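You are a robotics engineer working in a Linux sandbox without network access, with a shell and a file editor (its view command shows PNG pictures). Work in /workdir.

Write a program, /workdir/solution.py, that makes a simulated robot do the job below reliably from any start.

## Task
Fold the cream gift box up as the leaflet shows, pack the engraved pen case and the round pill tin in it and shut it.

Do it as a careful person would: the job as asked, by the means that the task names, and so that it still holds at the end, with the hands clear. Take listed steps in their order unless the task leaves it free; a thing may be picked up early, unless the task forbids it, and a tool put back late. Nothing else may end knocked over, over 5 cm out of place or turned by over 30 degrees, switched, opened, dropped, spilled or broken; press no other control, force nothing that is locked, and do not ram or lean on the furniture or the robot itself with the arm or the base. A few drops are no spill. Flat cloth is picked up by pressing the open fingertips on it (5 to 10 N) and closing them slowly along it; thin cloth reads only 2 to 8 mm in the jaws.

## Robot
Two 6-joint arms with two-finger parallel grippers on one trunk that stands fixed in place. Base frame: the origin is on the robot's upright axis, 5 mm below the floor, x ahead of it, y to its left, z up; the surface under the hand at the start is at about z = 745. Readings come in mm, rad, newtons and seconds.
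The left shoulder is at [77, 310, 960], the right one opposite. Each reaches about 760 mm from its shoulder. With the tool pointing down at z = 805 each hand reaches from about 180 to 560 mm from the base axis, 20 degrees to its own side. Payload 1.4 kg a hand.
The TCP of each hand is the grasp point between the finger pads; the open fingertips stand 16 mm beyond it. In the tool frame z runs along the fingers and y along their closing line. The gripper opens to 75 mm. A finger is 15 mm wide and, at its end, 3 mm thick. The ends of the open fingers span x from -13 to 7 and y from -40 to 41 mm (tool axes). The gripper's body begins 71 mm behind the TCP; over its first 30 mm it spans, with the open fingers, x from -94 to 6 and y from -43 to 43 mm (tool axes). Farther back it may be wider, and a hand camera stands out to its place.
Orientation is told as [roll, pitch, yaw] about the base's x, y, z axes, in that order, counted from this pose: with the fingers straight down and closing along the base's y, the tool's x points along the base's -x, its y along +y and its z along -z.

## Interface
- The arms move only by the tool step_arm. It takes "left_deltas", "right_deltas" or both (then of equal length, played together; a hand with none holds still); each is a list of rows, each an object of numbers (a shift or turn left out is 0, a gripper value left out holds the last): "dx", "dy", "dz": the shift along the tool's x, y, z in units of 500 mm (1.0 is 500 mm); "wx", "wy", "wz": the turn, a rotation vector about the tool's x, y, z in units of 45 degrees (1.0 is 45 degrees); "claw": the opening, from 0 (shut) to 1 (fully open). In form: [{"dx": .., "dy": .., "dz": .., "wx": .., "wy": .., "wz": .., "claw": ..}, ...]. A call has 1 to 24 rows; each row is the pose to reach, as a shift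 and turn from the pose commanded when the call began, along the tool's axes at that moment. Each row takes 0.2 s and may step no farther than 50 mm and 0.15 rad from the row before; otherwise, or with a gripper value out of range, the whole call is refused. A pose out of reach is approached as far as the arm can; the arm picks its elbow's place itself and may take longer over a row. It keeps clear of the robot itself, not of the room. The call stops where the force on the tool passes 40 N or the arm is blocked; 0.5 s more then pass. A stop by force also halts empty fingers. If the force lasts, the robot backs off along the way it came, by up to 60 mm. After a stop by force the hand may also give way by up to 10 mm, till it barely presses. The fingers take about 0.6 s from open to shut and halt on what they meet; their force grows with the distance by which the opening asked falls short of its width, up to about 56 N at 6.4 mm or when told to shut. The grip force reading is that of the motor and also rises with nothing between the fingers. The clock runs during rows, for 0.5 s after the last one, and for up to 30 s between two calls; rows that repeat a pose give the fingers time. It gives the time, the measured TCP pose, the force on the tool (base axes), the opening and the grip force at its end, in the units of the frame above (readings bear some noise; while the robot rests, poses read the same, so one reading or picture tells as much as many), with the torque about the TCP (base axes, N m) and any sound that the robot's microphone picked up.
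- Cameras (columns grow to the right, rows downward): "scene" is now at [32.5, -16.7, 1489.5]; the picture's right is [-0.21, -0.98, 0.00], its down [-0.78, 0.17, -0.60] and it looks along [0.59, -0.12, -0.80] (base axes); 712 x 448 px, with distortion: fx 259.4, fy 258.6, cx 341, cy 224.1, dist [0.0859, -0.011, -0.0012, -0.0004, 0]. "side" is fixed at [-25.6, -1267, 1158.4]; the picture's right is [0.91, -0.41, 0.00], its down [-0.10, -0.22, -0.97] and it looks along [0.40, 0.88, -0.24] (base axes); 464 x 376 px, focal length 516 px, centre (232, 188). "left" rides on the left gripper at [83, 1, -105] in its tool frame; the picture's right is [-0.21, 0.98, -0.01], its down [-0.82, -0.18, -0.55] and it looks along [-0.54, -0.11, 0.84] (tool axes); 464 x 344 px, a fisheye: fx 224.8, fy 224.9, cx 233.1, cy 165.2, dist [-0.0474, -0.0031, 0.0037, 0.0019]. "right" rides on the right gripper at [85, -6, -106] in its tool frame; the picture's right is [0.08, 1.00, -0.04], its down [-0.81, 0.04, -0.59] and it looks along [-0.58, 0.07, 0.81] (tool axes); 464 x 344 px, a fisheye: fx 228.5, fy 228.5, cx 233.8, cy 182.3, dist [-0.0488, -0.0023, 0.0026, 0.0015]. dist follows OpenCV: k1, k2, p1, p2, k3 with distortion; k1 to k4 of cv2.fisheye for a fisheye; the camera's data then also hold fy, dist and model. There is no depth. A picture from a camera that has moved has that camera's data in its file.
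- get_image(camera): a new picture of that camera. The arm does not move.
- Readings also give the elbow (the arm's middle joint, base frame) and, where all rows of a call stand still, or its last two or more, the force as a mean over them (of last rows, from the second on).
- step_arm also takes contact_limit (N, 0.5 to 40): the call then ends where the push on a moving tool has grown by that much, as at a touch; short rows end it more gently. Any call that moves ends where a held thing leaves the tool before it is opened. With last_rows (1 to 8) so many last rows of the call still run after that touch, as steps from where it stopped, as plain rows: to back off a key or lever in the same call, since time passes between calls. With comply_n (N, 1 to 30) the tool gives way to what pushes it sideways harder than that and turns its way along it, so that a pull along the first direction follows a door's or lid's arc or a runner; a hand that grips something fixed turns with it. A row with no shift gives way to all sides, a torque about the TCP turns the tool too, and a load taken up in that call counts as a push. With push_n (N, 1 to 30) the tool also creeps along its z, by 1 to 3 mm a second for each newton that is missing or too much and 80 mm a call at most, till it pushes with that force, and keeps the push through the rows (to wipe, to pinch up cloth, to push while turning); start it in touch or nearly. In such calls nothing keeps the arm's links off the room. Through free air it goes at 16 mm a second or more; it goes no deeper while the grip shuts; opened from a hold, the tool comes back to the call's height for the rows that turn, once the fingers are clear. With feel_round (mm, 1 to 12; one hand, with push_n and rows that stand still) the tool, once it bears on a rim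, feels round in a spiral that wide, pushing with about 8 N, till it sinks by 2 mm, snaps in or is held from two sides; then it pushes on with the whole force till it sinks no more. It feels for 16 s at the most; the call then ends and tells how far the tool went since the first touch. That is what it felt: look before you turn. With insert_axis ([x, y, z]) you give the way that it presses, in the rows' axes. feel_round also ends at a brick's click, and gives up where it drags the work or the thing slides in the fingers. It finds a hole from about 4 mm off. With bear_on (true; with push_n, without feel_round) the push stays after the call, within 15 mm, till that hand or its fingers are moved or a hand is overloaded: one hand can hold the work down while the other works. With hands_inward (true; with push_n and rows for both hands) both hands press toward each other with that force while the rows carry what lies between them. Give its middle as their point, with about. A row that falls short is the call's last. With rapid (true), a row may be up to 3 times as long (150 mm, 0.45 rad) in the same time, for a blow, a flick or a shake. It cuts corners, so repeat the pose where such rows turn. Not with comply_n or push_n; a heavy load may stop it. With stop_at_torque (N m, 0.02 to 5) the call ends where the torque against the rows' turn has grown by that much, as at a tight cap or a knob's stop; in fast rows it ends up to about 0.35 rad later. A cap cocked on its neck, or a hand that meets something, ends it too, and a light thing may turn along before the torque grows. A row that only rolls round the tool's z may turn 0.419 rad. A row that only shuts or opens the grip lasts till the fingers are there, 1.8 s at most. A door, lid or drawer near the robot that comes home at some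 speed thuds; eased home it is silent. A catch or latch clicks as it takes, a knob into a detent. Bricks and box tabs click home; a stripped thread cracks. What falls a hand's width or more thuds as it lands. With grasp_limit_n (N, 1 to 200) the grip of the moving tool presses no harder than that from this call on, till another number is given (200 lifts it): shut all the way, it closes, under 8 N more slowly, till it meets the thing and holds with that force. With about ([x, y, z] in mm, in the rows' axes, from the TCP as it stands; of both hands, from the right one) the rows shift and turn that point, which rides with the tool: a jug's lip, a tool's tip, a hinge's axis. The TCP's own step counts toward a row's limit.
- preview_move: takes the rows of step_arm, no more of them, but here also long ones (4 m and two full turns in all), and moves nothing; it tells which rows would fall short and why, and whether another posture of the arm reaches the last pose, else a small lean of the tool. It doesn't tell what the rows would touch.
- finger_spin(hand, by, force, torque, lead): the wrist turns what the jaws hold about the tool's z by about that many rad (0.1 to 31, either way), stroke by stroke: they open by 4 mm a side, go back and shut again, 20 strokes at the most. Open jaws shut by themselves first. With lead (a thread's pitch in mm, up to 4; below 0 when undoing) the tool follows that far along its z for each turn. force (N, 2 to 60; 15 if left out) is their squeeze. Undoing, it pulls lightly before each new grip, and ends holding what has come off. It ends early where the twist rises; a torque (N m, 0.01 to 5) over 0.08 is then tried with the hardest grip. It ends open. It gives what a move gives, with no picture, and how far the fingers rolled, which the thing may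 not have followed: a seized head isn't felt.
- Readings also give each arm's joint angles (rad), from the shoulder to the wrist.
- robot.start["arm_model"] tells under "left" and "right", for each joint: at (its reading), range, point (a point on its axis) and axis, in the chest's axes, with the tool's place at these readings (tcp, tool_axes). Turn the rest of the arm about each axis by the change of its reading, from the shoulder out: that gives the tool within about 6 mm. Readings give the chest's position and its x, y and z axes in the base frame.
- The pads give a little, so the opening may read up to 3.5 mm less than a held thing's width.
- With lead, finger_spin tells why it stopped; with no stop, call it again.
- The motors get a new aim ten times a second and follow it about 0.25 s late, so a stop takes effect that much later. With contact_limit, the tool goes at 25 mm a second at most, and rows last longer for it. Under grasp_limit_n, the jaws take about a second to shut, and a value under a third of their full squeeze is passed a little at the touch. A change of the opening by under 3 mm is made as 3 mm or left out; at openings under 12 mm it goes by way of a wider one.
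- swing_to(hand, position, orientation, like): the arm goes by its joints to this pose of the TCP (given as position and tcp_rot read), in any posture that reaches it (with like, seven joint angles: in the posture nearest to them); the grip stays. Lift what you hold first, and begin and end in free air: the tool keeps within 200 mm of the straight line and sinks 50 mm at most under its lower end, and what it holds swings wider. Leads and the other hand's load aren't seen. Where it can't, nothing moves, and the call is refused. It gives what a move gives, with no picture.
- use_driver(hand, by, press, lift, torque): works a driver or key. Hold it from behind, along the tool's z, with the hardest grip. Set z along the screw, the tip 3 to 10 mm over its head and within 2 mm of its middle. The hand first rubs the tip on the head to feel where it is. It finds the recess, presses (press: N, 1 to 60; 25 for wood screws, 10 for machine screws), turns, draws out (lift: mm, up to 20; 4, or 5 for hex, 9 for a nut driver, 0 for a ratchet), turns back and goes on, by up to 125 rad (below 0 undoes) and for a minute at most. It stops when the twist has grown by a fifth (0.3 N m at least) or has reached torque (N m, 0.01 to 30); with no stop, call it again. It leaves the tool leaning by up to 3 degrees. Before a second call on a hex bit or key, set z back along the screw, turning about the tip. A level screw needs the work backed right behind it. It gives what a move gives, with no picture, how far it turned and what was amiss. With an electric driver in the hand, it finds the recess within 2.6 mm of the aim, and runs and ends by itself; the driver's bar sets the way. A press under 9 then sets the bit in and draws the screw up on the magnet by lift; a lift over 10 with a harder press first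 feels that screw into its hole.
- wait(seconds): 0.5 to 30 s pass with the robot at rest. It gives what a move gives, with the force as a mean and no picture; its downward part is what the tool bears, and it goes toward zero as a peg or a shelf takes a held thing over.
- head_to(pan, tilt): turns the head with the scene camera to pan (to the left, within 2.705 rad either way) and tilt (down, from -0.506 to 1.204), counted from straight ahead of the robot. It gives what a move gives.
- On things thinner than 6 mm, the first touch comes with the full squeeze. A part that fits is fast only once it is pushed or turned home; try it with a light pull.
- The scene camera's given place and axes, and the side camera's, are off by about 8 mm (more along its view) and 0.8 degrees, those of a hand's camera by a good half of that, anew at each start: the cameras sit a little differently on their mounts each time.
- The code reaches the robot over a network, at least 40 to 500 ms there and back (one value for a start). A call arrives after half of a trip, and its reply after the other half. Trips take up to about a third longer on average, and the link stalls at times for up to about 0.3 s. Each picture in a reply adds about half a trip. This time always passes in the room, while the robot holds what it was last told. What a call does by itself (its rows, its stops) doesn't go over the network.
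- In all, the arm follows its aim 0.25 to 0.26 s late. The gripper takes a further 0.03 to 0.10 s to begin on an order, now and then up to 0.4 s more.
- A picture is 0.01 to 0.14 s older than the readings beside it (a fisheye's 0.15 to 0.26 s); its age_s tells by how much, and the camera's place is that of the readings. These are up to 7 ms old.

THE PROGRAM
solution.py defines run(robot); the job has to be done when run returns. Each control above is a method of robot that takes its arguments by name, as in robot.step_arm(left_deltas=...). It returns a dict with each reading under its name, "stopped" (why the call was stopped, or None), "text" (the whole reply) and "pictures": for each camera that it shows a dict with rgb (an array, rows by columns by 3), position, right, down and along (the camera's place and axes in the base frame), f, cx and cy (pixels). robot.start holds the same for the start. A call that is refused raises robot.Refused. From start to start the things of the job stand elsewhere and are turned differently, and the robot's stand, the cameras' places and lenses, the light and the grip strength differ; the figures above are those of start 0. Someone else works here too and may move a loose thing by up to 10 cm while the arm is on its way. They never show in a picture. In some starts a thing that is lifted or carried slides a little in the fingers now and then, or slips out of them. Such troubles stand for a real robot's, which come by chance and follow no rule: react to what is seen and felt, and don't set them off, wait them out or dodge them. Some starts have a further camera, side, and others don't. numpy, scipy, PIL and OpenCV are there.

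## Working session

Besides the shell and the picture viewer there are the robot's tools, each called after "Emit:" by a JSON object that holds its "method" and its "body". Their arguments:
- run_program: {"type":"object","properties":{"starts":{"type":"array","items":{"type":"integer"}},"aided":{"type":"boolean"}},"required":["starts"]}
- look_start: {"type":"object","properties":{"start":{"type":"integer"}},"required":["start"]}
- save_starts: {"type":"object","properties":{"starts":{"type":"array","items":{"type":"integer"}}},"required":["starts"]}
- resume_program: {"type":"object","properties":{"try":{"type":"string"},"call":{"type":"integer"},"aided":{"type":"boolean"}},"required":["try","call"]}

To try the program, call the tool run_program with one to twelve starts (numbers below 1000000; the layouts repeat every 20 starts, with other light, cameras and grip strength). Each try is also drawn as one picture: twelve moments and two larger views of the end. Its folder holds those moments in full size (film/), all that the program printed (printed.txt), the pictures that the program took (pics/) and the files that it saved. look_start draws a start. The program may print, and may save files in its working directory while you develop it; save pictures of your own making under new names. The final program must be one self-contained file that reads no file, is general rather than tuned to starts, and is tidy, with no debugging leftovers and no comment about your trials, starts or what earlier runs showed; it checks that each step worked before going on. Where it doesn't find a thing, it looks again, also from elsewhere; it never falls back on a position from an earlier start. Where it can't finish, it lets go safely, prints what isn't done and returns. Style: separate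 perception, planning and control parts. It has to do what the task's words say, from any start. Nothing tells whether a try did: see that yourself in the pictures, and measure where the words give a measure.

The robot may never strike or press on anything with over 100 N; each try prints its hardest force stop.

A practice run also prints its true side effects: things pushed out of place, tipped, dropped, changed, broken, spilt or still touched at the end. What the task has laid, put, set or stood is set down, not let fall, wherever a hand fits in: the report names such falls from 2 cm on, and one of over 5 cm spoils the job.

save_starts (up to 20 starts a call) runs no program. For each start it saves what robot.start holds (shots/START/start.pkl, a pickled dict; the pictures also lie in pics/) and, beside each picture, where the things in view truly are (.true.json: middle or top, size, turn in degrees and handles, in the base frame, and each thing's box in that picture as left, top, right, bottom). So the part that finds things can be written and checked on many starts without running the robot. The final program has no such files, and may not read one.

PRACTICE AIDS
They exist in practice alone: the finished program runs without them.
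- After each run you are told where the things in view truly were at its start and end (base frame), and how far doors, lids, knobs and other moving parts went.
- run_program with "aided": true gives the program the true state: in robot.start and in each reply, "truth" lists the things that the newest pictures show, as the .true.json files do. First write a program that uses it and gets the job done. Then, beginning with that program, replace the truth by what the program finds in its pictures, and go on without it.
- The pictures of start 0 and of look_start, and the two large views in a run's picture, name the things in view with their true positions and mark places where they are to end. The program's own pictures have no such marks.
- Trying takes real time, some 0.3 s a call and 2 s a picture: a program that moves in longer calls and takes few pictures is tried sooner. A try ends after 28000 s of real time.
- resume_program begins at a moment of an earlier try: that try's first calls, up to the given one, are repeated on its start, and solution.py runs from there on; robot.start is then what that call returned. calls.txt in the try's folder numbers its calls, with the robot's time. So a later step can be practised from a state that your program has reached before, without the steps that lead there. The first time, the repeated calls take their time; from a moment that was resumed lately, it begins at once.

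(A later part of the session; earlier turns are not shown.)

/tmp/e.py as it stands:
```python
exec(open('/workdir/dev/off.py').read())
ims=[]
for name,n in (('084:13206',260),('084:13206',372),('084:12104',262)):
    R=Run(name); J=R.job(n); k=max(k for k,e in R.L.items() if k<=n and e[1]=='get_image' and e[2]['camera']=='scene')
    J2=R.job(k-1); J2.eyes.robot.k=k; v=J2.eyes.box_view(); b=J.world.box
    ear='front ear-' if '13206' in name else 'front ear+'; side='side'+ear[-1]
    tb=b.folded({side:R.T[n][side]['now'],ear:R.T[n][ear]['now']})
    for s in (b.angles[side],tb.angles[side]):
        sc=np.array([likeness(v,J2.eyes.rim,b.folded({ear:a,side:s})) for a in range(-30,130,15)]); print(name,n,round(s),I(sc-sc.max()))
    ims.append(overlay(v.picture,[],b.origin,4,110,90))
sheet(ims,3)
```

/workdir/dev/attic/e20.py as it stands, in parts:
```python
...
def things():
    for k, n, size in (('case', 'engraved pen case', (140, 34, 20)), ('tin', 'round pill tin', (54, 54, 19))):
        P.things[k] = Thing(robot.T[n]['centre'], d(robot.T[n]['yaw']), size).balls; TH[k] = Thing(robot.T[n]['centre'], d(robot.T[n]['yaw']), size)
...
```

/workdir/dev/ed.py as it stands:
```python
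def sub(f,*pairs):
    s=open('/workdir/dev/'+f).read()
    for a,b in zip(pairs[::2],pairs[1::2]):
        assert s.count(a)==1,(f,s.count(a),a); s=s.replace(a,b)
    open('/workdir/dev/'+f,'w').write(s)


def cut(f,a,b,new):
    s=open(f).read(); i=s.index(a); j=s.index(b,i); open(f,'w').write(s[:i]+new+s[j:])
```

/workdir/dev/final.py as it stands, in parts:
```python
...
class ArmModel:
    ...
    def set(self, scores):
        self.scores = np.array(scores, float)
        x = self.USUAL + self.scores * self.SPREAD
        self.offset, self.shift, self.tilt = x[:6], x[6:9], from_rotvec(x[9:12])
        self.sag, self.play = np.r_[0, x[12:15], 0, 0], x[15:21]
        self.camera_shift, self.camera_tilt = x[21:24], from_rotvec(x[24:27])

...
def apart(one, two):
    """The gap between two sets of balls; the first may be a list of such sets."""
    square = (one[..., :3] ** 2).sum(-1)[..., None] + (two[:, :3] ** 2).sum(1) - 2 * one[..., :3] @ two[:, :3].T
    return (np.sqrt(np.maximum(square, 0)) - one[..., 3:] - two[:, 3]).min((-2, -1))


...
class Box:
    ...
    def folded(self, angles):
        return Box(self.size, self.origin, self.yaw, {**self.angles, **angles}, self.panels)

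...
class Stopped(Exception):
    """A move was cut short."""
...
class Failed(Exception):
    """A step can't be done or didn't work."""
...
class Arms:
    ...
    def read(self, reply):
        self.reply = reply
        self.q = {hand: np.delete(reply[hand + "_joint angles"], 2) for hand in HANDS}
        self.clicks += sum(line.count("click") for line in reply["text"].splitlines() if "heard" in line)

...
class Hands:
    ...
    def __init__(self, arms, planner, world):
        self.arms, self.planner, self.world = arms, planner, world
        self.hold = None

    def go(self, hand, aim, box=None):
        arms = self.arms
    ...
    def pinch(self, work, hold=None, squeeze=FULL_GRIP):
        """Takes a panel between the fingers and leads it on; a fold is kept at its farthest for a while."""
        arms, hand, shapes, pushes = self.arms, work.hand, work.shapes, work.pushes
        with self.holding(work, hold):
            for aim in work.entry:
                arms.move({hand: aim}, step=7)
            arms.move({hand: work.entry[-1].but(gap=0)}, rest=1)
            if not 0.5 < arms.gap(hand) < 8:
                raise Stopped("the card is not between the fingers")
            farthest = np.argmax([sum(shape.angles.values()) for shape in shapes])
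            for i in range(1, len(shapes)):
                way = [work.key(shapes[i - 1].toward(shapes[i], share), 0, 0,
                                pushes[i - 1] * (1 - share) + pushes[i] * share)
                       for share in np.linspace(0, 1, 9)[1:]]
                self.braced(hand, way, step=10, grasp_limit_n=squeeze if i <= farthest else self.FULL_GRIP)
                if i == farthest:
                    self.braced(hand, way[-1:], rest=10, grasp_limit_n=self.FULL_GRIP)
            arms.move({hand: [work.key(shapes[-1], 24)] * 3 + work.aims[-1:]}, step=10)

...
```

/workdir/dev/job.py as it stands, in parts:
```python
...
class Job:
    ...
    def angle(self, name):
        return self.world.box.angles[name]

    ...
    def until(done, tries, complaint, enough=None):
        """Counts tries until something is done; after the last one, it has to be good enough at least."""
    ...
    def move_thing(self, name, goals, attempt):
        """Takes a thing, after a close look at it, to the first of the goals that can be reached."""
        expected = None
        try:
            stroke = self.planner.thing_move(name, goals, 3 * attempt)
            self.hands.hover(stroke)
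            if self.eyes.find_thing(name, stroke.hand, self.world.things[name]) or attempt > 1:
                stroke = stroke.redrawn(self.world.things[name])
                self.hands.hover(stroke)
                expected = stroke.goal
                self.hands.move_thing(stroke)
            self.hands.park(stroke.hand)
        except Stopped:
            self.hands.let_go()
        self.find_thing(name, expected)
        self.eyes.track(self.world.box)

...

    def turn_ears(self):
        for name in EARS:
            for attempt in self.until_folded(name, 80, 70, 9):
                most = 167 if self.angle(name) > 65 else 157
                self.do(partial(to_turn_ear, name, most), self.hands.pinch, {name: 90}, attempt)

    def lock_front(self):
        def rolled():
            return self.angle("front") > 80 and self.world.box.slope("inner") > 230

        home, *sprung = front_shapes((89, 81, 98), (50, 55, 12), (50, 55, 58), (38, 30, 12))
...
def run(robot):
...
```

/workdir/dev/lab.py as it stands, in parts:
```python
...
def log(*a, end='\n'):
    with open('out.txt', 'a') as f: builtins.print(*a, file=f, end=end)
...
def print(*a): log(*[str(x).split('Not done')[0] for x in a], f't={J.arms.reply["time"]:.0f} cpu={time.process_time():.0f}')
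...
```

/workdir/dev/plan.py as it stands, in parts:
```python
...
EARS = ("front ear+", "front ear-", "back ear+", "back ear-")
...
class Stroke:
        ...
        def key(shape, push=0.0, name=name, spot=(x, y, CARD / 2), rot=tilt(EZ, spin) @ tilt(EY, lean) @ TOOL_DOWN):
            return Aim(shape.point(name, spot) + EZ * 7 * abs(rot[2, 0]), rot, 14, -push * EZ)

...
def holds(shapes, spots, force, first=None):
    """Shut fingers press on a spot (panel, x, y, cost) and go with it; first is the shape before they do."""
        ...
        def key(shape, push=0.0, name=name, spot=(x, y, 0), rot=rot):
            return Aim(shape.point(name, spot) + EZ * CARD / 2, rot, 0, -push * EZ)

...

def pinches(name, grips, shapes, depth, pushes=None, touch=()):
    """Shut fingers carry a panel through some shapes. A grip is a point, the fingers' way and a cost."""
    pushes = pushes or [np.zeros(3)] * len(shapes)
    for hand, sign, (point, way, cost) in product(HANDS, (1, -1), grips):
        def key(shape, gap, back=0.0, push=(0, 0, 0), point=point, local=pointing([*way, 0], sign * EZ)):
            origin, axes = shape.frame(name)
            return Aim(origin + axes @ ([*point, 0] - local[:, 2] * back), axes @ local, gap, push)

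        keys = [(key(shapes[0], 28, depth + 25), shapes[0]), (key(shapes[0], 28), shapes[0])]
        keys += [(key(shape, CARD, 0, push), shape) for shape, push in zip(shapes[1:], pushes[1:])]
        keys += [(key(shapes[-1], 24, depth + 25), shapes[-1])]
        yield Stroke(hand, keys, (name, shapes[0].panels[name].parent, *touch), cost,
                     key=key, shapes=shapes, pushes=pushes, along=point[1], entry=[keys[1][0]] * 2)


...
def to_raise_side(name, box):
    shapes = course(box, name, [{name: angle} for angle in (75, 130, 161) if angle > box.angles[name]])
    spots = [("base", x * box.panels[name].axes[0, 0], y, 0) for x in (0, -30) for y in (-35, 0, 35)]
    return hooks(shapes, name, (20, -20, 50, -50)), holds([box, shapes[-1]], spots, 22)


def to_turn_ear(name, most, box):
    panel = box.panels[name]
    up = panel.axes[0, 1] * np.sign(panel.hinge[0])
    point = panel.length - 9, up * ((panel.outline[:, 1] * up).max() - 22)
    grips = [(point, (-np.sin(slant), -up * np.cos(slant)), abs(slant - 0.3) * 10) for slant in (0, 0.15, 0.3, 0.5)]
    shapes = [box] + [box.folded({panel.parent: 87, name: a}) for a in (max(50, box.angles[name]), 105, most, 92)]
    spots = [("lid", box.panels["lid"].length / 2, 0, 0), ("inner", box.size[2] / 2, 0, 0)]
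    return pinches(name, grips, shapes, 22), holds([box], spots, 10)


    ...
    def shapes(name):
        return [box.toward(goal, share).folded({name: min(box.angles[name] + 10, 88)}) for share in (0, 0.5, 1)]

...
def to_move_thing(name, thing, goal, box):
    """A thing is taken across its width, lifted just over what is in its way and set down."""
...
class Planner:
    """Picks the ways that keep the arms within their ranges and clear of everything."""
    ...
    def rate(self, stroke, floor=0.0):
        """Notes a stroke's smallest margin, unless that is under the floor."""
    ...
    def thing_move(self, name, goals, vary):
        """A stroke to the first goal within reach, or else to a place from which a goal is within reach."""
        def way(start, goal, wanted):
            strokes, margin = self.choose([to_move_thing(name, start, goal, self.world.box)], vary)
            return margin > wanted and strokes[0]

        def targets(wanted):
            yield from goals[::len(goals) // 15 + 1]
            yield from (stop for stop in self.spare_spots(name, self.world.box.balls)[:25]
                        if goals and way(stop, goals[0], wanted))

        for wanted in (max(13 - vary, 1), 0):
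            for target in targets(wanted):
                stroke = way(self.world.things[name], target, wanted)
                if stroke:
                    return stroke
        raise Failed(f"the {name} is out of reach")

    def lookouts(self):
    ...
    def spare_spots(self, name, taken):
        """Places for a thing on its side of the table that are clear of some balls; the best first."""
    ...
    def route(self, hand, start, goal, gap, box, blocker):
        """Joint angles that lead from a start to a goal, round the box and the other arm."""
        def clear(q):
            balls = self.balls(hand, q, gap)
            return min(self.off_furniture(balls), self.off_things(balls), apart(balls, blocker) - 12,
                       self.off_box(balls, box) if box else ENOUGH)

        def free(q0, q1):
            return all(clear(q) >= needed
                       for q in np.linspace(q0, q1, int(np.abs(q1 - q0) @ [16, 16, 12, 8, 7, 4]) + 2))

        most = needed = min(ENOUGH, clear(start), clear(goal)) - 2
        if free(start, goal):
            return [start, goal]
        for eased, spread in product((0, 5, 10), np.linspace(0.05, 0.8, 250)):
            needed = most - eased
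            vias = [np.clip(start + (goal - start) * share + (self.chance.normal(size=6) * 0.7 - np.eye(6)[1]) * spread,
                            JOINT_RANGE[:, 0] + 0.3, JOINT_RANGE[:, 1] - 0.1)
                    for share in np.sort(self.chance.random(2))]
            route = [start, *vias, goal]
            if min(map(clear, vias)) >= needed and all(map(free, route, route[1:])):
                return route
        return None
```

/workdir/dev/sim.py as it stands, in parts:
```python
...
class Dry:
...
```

View /tmp/a.png

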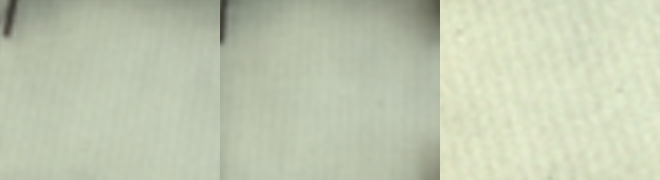

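```bash
cd /workdir/dev && sed -n '/^class Eyes/,/    def find_blank/p;/    def box_view/,/    def track/p' see.py; sed -n '/    def side_view/,/    def spare_spots/p' plan.py; grep -n "wrap(\|hook(" lab.py | cut -c1-170
```

```text
class Eyes:
    """Takes pictures and keeps the world up to date from them."""

    def __init__(self, robot, arms, world):
        self.robot, self.arms, self.world = robot, arms, world
        self.height, self.first, self.rim, self.palettes = 745.0, None, None, {}

    def shot(self, camera):
        return self.robot.get_image(camera=camera)["pictures"][camera]

    def through(self, hand):
        self.arms.pause()
        return HandPicture(self.shot(hand), self.arms.models[hand], self.arms.q[hand], self.arms.pull(hand))

    def overview(self, hand=None):
        picture = (self.through(hand) if hand else Picture(self.shot("scene"))).sort(*self.palettes[hand or "scene"])
        if not hand:
            picture.pos, picture.rot, picture.bloom = self.first.pos, self.first.rot, self.first.bloom
        view = TopView(picture, self.height)
        view.keep(self.world.table.bare)
        for arm in HANDS:
            view.hide(self.arms.balls(arm))
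        return view

    def box_view(self, hand=None):
    def box_view(self, hand=None):
        view = self.overview(hand)
        view = self.overview(hand)
        for thing in self.world.things.values():
        for thing in self.world.things.values():
            view.hide(thing.balls)
            view.hide(thing.balls)
        return view
        return view


    def find_blank(self):
    def find_blank(self):
        for pan, nod in ((0, 1.1), (0.25, 1.0), (-0.25, 1.0)):
            self.robot.head_to(pan=pan, tilt=nod)
            self.robot.wait(seconds=1)
            shot = self.shot("scene")
            palette = self.palettes["scene"] = Picture(shot).guess_palette(self.height)
            view, finds = TopView(Picture(shot).sort(*palette), self.height), []
            for yaw in (0, np.pi):
                box = search_box(view, Box((195, 175, 51), (420, 0, self.height), yaw), range(-88, 90, 4))[0]
                picture = Picture(shot).sort(*palette)
                finds.append((*calibrate(box, picture, []), picture))
            box, share, self.first = max(finds, key=lambda find: find[1][0])
            if share[0] > 0.5:
                self.adopt(box)
                return True
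        return False

    def learn_colours(self, views):
        """Finds how the table and the card look to the hands' cameras, at places that the head camera shows."""
        above = TopView(self.first, self.height)
        blank = above.drawn(self.world.box.slabs())
        bare = self.world.table.bare & (above.vote < -0.5) & (cv2.dilate(blank, disc(50)) > cv2.dilate(blank, disc(12)))
        for hand in HANDS:
            own = [view for view in views if view.model.hand == hand]
            table, card = (np.vstack([view.colours(above.points[where][::23]) for view in own] + [usual])
                           for where, usual in zip((bare, cv2.erode(blank, disc(12)) > 0), self.palettes["scene"]))
            self.palettes[hand] = np.median(table, 0), lit_colour(card)
        for view in views:
            view.sort(*self.palettes[view.model.hand])

    def learn(self, views):
        self.learn_colours(views)
        box, shares = calibrate(self.world.box, self.first, views)
        hands = np.array([view.model.hand for view in views])
        if all(np.median(shares[1:][hands == hand]) > 0.45 for hand in HANDS):
            self.adopt(box)
            self.world.doubt = 0.0

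    def adopt(self, box):
        self.height, self.rim = box.origin[2], Rim(box)
        self.world.box, self.world.table = box, Table(TopView(self.first, self.height), box)

    def box_moved(self):
        return misfit(self.box_view(), self.world.box)[0] > 9

    def track(self, expected, mishaps=(), side_views=()):
    def side_view(self, hand):
        """An aim from which a hand's camera looks aslant at the box."""
        box, strokes = self.world.box, []
        for heading, lean, distance in product((90, 70, 110, 50), (15, 5), (380, 340)):
            rot = tilt(EZ, -heading if hand == "left" else heading) @ tilt(EY, -lean) @ TOOL_DOWN
            tip = box.origin + EZ * box.size[2] + rot @ (TIP - EYE - distance * unit([-0.56, 0, 0.83]))
            strokes.append(Stroke(hand, [(Aim(tip, rot), box)], cost=abs(heading - 90) / 10 - lean / 5))
        return next((stroke.aims[0] for stroke in sorted(strokes, key=lambda s: s.cost) if self.rate(stroke, 15)), None)

    def spare_spots(self, name, taken):
25:def wrap(cls, name, after=None, before=None):
67:wrap(Eyes, 'track', tracked); wrap(Eyes, 'adopt', adopted); wrap(Eyes, 'find_thing', found)
68:wrap(Eyes, 'box_view', lambda r, E, *a: G.update(view=r))
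69:wrap(Eyes, 'box_moved', lambda r, E: (lambda m: m > 5 and log(f'MOVED? {m:.0f}', end=' '))(misfit(G.pop('view'), J.world.box)[0]))
74:wrap(Job, 'survey', lambda r, s: (log(), snapshot()))
75:wrap(Job, 'arrange', lambda r, s, step, vary=0: log(label(step), r[0].hand[0] + '/'.join(f'{x.margin:.0f}' for x in r), end=' '))
76:wrap(Planner, 'rearrangement', lambda r, s, step, w: log(f"[{label(step)}>{'none' if r is None else ('drag' if r[1] is to_drag else '') + '%.0f,%.0f,%.0f' % (*r[0].ori
77:wrap(Planner, 'thing_move', lambda r, s, name, goals, v: log(f'<{name}>%.0f,%.0f>' % tuple(r.goal.centre[:2]), end=' '))
84:wrap(Job, '__init__', made)
```

```bash
cd /workdir/dev && sed -i 's/overlay(v.picture,\[\],b.origin,4,110,90)/overlay(v.picture,[],b.point("base",[0,60,0]),3,170,150)/' /tmp/e.py && python /tmp/e.py >/dev/null
```

```text
(no output)
```

View /tmp/a.png

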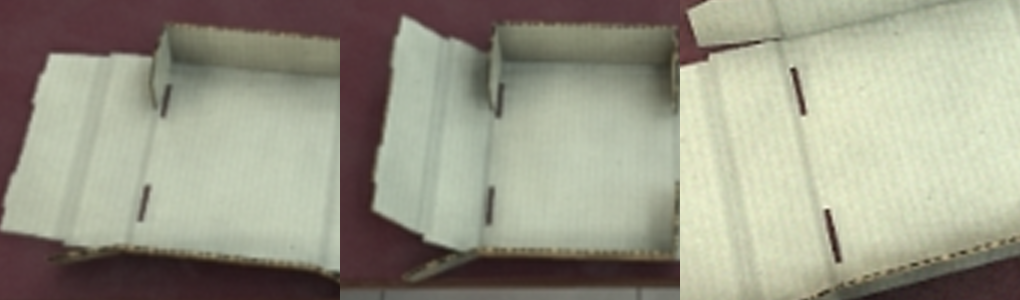

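```bash
cd /workdir/dev && python - <<'E'
from ed import sub,cut
sub('plan.py','(75, 130, 161)','(75, 130, 159)',
'def pinches(name, grips, shapes, depth, pushes=None, touch=()):','def pinches(name, grips, shapes, depth, pushes=None, touch=(), opening=28):',
'keys = [(key(shapes[0], 28, depth + 25), shapes[0]), (key(shapes[0], 28), shapes[0])]','keys = [(key(shapes[0], opening, back), shapes[0]) for back in (depth + 25, 0)]',
'return pinches(name, grips, shapes, 22), holds([box], spots, 10)','return pinches(name, grips, shapes, 22, opening=44), holds([box], spots, 10)')
sub('act.py','        self.hold = None\n\n    def go','        self.hold, self.pinched = None, set()\n\n    def go',
'''                raise Stopped("the card is not between the fingers")
''','''                raise Stopped("the card is not between the fingers")
            self.pinched.add(work.touch[0])
''')
cut('job.py','    def turn_ears(self):','                most = 167','''    def turn_ears(self):
        def turned(wanted):
            """An ear that the fingers haven't held yet sags outward, whatever the picture suggests."""
            if name not in self.hands.pinched:
                self.world.box = self.world.box.folded({name: min(self.angle(name), -8)})
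            return self.angle(name) > wanted

        for name in EARS:
            for attempt in self.until(partial(turned, 80), 9, f"the {name} doesn't stay folded", partial(turned, 70)):
''')
E
sed -n '13,21p' plan.py; sed -n '/^def scoops/,/^def closed/p' plan.py; sed -i 's/from_rpy(\([^()]*\))/Rot.from_euler("xyz",\1).as_matrix()@TOOL_DOWN/' sim.py dry.py; bash mk lab.py; awk 'length>120' final.py; timeout 560 bash simall 2>&1 | grep -o "OK\|Stopped.*\|^[0-9]*:\|Error.*" | tr '\n' ' '
```

```text
class Stroke:
    """A way for one hand: key aims with the box's shape at each, and what its fingers may touch."""

    def __init__(self, hand, keys, touch=(), cost=0.0, **details):
        self.hand, self.keys, self.touch, self.cost = hand, keys, touch, cost
        self.aims = [aim for aim, _ in keys]
        self.margin, self.balls, self.footprint = -np.inf, None, None
        vars(self).update(details)

def scoops(box, name, shapes, pushes):
    """Pinches whose lower finger first slides along the table under the panel's lifted edge."""
    out, lifted, halfway = box.flat_axes(name)[:, 0], shapes[0].frame(name)[1], box.toward(shapes[0], 0.5)
    for pinch in pinches(name, edge_grips(box, name, 22, (0, 30, -30)), shapes, 22, pushes):
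        grip, up = pinch.aims[1], lifted[:, 2]
        edge = box.point(name, [box.panels[name].length, pinch.along, 0])
        edge[2] = box.origin[2] + 2.5 + 7 * abs(grip.rot[2, 0])
        before, under = (grip.but(tip=edge + out * reach + up * 14) for reach in (12, -10))
        entry = [before, before.but(push=-1.5 * EZ), before, under,
                 grip.but(tip=bearing(halfway, name, pinch.along, -lifted[:, 0], 22) + up * 14), grip.moved(up * 12.4),
                 grip.but(gap=8)]
        yield Stroke(pinch.hand, [(before.moved(40 * EZ), box), (under, box)] + pinch.keys[1:], pinch.touch, pinch.cost,
                     key=pinch.key, shapes=shapes, pushes=pushes, entry=entry)


def closed(box, lid, flap=None, back=90):
0: OK 1: OK 2: OK 3: OK 4: OK 5: OK 6: OK 7: OK 8: OK 9: OK 10: OK 11: OK 12: OK 13: OK 14: OK 15: OK 16: OK 17: OK 18: Stopped because the pen case is out of reach. fold:w- 638 calls 1620 s, cpu 25  19: OK 
```

```bash
cd /workdir/dev && cat simall; sed -n '30,63p' sim.py | cut -c1-230; sed -n '/    def stands/,/    def thing_move/p' plan.py
```

```text
cd /workdir/dev; echo ${@:-$(seq 0 19)} | tr ' ' '\n' | xargs -P2 -I{} sh -c 'python3 sim.py {} > /tmp/sim{}.txt 2>&1'; for i in ${@:-$(seq 0 19)}; do tr '\n' ' ' < /tmp/sim$i.txt | sed 's/The box is folded, packed and shut./OK/; s/Not done.*lid\.//; s/  */ /g'; echo; done
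    l=LAY[n]; w.box=Box(l['size'],l['origin'],l['yaw']); w.table=Table.__new__(Table); w.table.outline,w.table.leaflet=l['table'],l['leaflet']
    w.things={k:THINGS[k].placed([*c[:2],l['origin'][2]],np.radians(y)) for k,(c,y) in l['things'].items()}
class Eyes:
    def __init__(s,robot,arms,world): s.world=world
    def find_blank(s): world_of(s.world,N); return True
    def through(s,h): return h
    def box_moved(s): return False
    def learn(s,v): s.world.doubt=0; print(f'views{len(v)}' if len(v)<28 else '',end='')
    def track(s,e,*a): s.world.box=e
    def box_view(s,h): return h
    def find_thing(s,name,hand=None,near=None):
        if near: s.world.things[name]=near
        return True
Arms.at=lambda s,h: s.aim[h].relaxed().moved(getattr(s,'lead',0)) if hasattr(s,'aim') else s.models[h].aim(s.q[h],75)
Hands.follow=lambda s,w,l:(s.braced(w.hand,[w.aims[1]]+[w.key(x,4) for x in w.shapes[::8]]),(4,len(w.shapes)-1))[1]
def label(step): return (step.func.__name__[3:7]+':'+step.args[0].replace('ront ear','e').replace('ack ear','e').replace('ide','').replace('ing','')) if hasattr(step,'func') else step.__name__[3:]
def wrap(cls,name,after):
    f=getattr(cls,name)
    def g(*a,**k): r=f(*a,**k); after(r,*a); return r
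    setattr(cls,name,g)
_arr=Job.arrange
def arr(s,step,vary=0):
    global STEP; STEP=step; r=_arr(s,step,vary); m=min(x.margin for x in r)
    if m<5: print(f'{label(step)}={m:.0f}',end=' ',flush=True)
    return r
Job.arrange=arr
wrap(Planner,'rearrangement',lambda r,s,step,w: print(f"[{label(step)}>{'none' if r is None else ('drag' if r[1] is to_drag else '')+'%.0f,%.0f,%.0f'%(*r[0].origin[:2],np.degrees(r[0].yaw))}]",end=' ',flush=True))
wrap(Planner,'thing_move',lambda r,s,name,goals,v: len(goals)>1 and print(f'<{name}>%.0f,%.0f>'%tuple(r.goal.centre[:2]),end=' '))
_init=Job.__init__
def init(s,r): global J; _init(s,r); J=s
Job.__init__=init
if __name__=='__main__':
  for N in map(int,sys.argv[1:]):
    t=time.time(); print(f'{N}:',end=' '); r=Dry(N); run(r); print(f'   {label(STEP)} {r.n} calls {r.t:.0f} s, cpu {time.time()-t:.0f}',flush=True)
    def stands(self, places):
        """How far the box, at each place, is from the furniture and from tipping off the table."""
        box = places.box
        feet = [[*box.origin + box.rot @ [x * box.size[0], y * box.size[1], 0], 0]
                for x in (0.3, -0.3) for y in (0.5, -0.8)]
        return np.minimum(self.off_furniture(places.moved(box.balls)), self.off_edge(places.moved(np.array(feet))))

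    def better_places(self, step):
        """Places for the box at which a step looks possible, the most promising first."""
        box = self.world.box
        square = np.pi * np.round(box.yaw / np.pi)
        home = np.array([375, 60 * np.cos(square), square])
        places = home + self.chance.normal(size=(2500, 3)) * [55, 110, 0.4]
        places = Places(box, np.vstack([home, places[self.stands(Places(box, places)) > 6][:1200]]))
        scores = [self.screen(strokes, places) for strokes in step(box)]
        score = np.minimum(scores[0], scores[-1][::-1] + 5).max(0) if len(scores) > 1 else scores[0].max(0)
        for centre in (home, [*box.origin[:2], box.yaw]):
            score -= np.linalg.norm((places.places - centre) * [1, 0.6, 200], axis=1) / 40
        for thing in self.world.things.values():
            score -= 8 * (apart(places.moved(box.balls), thing.balls) < 30)
        while np.isfinite(score).any():
            best = score.argmax()
            yield places.box_at(best)
            score -= 6 * np.exp(-(((places.places - places.places[best]) / [25, 70, 0.2]) ** 2).sum(1))
            score[best] = -np.inf

    def stops(self, goal):
        """Where the box may go first to reach a goal clear of the furniture, and the space that this way takes."""
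        box = self.world.box
        start, end = (np.array([*shape.origin[:2], shape.yaw]) for shape in (box, goal))
        for shares in (1, 0.5, (1, 0, 0), (1, 0, 1), (0, 1, 0), (0, 1, 1)):
            stop = start + (end - start) * shares
            onward = np.unique(np.linspace(stop, end, 7)[1:], axis=0)
            way = Places(box, np.vstack([np.linspace(start, stop, 7), onward]))
            gaps = self.stands(way)
            if gaps.min() >= min(gaps[0] - 1, 0):
                yield way.box_at(6), way.moved(box.balls)[1:].reshape(-1, 4)

    def rearrangement(self, step, wanted):
        """Where the box has to go for a step, how it gets there, and the space that the things have to leave."""
        box, bare, best = self.world.box, Planner(self.models, self.world.without_things()), None
        transport = to_carry if max(box.angles[name] for name in SIDES) > 55 else to_drag
        for count, goal in enumerate(islice(self.better_places(step), 20)):
            strokes, margin = bare.choose(step(goal))
            for stop, swept in self.stops(goal) if margin > wanted else ():
                moves = bare.choose(transport(stop, box))[0]
                taken = np.vstack([swept] + [stroke.balls for stroke in strokes + moves])
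                blocking = [name for name, thing in self.world.things.items() if in_the_way(thing, box, taken)]
                if moves and all(self.spare_spots(name, taken) for name in blocking):
                    wanted, best = margin, (stop, transport, taken)
                    break
            if best and wanted > 12 - count:
                break
        return best

    def thing_move(self, name, goals, vary):
```

```bash
cd /workdir/dev && cat /tmp/sim18.txt | cut -c1-400; cat > /tmp/s18.py <<'E'
import sys
src=open('/workdir/dev/sim.py').read().replace("if __name__=='__main__':","if 0:")
exec(src); N=18
f=Planner.thing_move
def g(s,name,goals,v):
    try: return f(s,name,goals,v)
    except Failed:
        t=s.world.things[name]; b=s.world.box; print('\nthing',t.centre,np.degrees(t.yaw),'box',b.origin,np.degrees(b.yaw),len(goals),'apart',apart(t.balls,b.balls))
        st=list(to_move_thing(name,t,t,b)); 
        for x in st: s.rate(x,-99)
        print(sorted([(round(x.margin),x.hand) for x in st])[-4:]); print([(g.centre[:2],round(np.degrees(g.yaw))) for g in goals[:4]]); raise
Planner.thing_move=g
run(Dry(N))
E
python /tmp/s18.py | tail -4 | cut -c1-400
```

```text
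18: [lift:s->394,73,1] [rais:s->425,-9,12] [turn:fe->397,60,3] [turn:be+>319,59,16] [lift:inner>339,64,10] [fold:w->377,52,11] Stopped because the pen case is out of reach. Not done: folding the lid's wings and flap; packing the pen case and the pill tin; shutting the lid.
   fold:w- 638 calls 1620 s, cpu 25
[lift:s->394,73,1] [rais:s->425,-9,12] [turn:fe->397,60,3] [turn:be+>319,59,16] [lift:inner>339,64,10] [fold:w->377,52,11] 
thing [ 241.  -335.   746.7] 54.0 box [339.2  64.1 746.7] 10.427392474655537 95 apart 80.13086188254415Traceback (most recent call last):
  File "/tmp/s18.py", line 6, in g
    try: return f(s,name,goals,v)
                ~^^^^^^^^^^^^^^^^
  File "<string>", line 48, in g
  File "<string>", line 1610, in thing_move
Failed: the pen case is out of reach

During handling of the above exception, another exception occurred:

Traceback (most recent call last):
  File "/tmp/s18.py", line 13, in <module>
    run(Dry(N))
    ~~~^^^^^^^^
  File "<string>", line 2324, in run
  File "<string>", line 2284, in fold_lid
  File "<string>", line 2153, in do
  File "<string>", line 52, in arr
  File "<string>", line 2160, in arrange
  File "<string>", line 2176, in make_room
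  File "<string>", line 2199, in move_thing
  File "/tmp/s18.py", line 11, in g
    print(sorted([(round(x.margin),x.hand) for x in st])[-4:]); print([(g.centre[:2],round(np.degrees(g.yaw))) for g in goals[:4]]); raise
                   ~~~~~^^^^^^^^^^
OverflowError: cannot convert float infinity to integer
```

```bash
cd /workdir/dev && python - <<'E'
from ed import sub,cut
sub('plan.py','self.spare_spots(name, self.world.box.balls)[:25]','self.spare_spots(name, self.world.box.balls)[:25 if wanted else None]',
'''        raise Failed(f"the {name} is out of reach")
''','''        return None
''',
'if moves and all(self.spare_spots(name, taken) for name in blocking):','if moves and all(self.thing_move(name, self.spare_spots(name, taken), 12) for name in blocking):')
sub('job.py','''            stroke = self.planner.thing_move(name, goals, 3 * attempt)
''','',
'''        expected = None
        try:
''','''        stroke, expected = self.planner.thing_move(name, goals, 3 * attempt), None
        if not stroke:
            raise Failed(f"the {name} is out of reach")
        try:
''')
sub('lab.py',"lambda r, s, name, goals, v: log(f'<","lambda r, s, name, goals, v: r and v != 12 and log(f'<")
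sub('sim.py',"len(goals)>1 and print","r and v!=12 and len(goals)>1 and print")
E
bash mk lab.py; awk 'length>120' final.py; timeout 570 bash simall 2>&1 | grep -o "OK\|Stopped.*\|^[0-9]*:\|Error.*\|cpu [0-9]*" | tr '\n' ' '
```

```text
0: OK cpu 19 1: OK cpu 16 2: OK cpu 16 3: OK cpu 15 4: OK cpu 22 5: OK cpu 19 6: OK cpu 16 7: OK cpu 42 8: OK cpu 22 9: OK cpu 24 10: OK cpu 20 11: OK cpu 15 12: OK cpu 16 13: OK cpu 19 14: OK cpu 22 15: OK cpu 19 16: OK cpu 17 17: OK cpu 21 18: OK cpu 112 19: OK cpu 30 
```

```bash
cd /workdir/dev && bash mk && cmp final.py ../solution.py && head -32 ../solution.py && grep -n -i "print(\|open(\|truth\|pickle\|TODO\|#" ../solution.py | grep -v "====" | cut -c1-140; python -m py_compile ../solution.py && wc -l ../solution.py
```

```text
"""Folds a flat mailer box, packs a pen case and a pill tin in it and shuts it.

The parts, in order: models of the arms and the box, perception, planning, control and the job.
Lengths are in mm and forces in N; the angles of creases and of a hand's lean are in degrees.
"""
from contextlib import contextmanager, suppress
from functools import cached_property, partial
from itertools import islice, product

import cv2
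import numpy as np
from scipy.spatial.transform import Rotation as Rot
from scipy.stats import siegelslopes

# ======================================================================================
# Models: the arms
# ======================================================================================

HANDS = ("left", "right")
EX, EY, EZ = np.eye(3)
TOOL_DOWN = np.diag([-1.0, 1.0, -1.0])
TOOL_AT_ZERO = np.array([[0, 0, 1], [0, 1, 0], [-1, 0, 0]], float)
JOINT_RANGE = np.array([[-2.583, 3.019], [-1.536, 2.059], [0.035, 3.054],
                        [-1.536, 1.536], [0.035, 3.107], [-2.059, 2.059]])
JOINT_STIFFNESS = np.array([80.0, 80.0, 80.0, 10.0, 10.0, 10.0]) * 1000
TIP = np.array([0.0, 0.0, 16.0])
OPENING = 75.0


def other(hand):
    return HANDS[hand == "left"]

16:# Models: the arms
230:# Models: the box and the things
429:# Perception
1008:# Planning: the strokes that a hand could make
1252:# Planning: the choices for each step, as one list of strokes for each hand that it takes
1392:# Planning: choosing strokes, places for the box and ways through the air
1685:# Control
2104:# The job
2329:        print(f"Stopped because {trouble}. Not done: {'; '.join(remaining)}.")
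2331:        print("The box is folded, packed and shut.")
2331 ../solution.py
```

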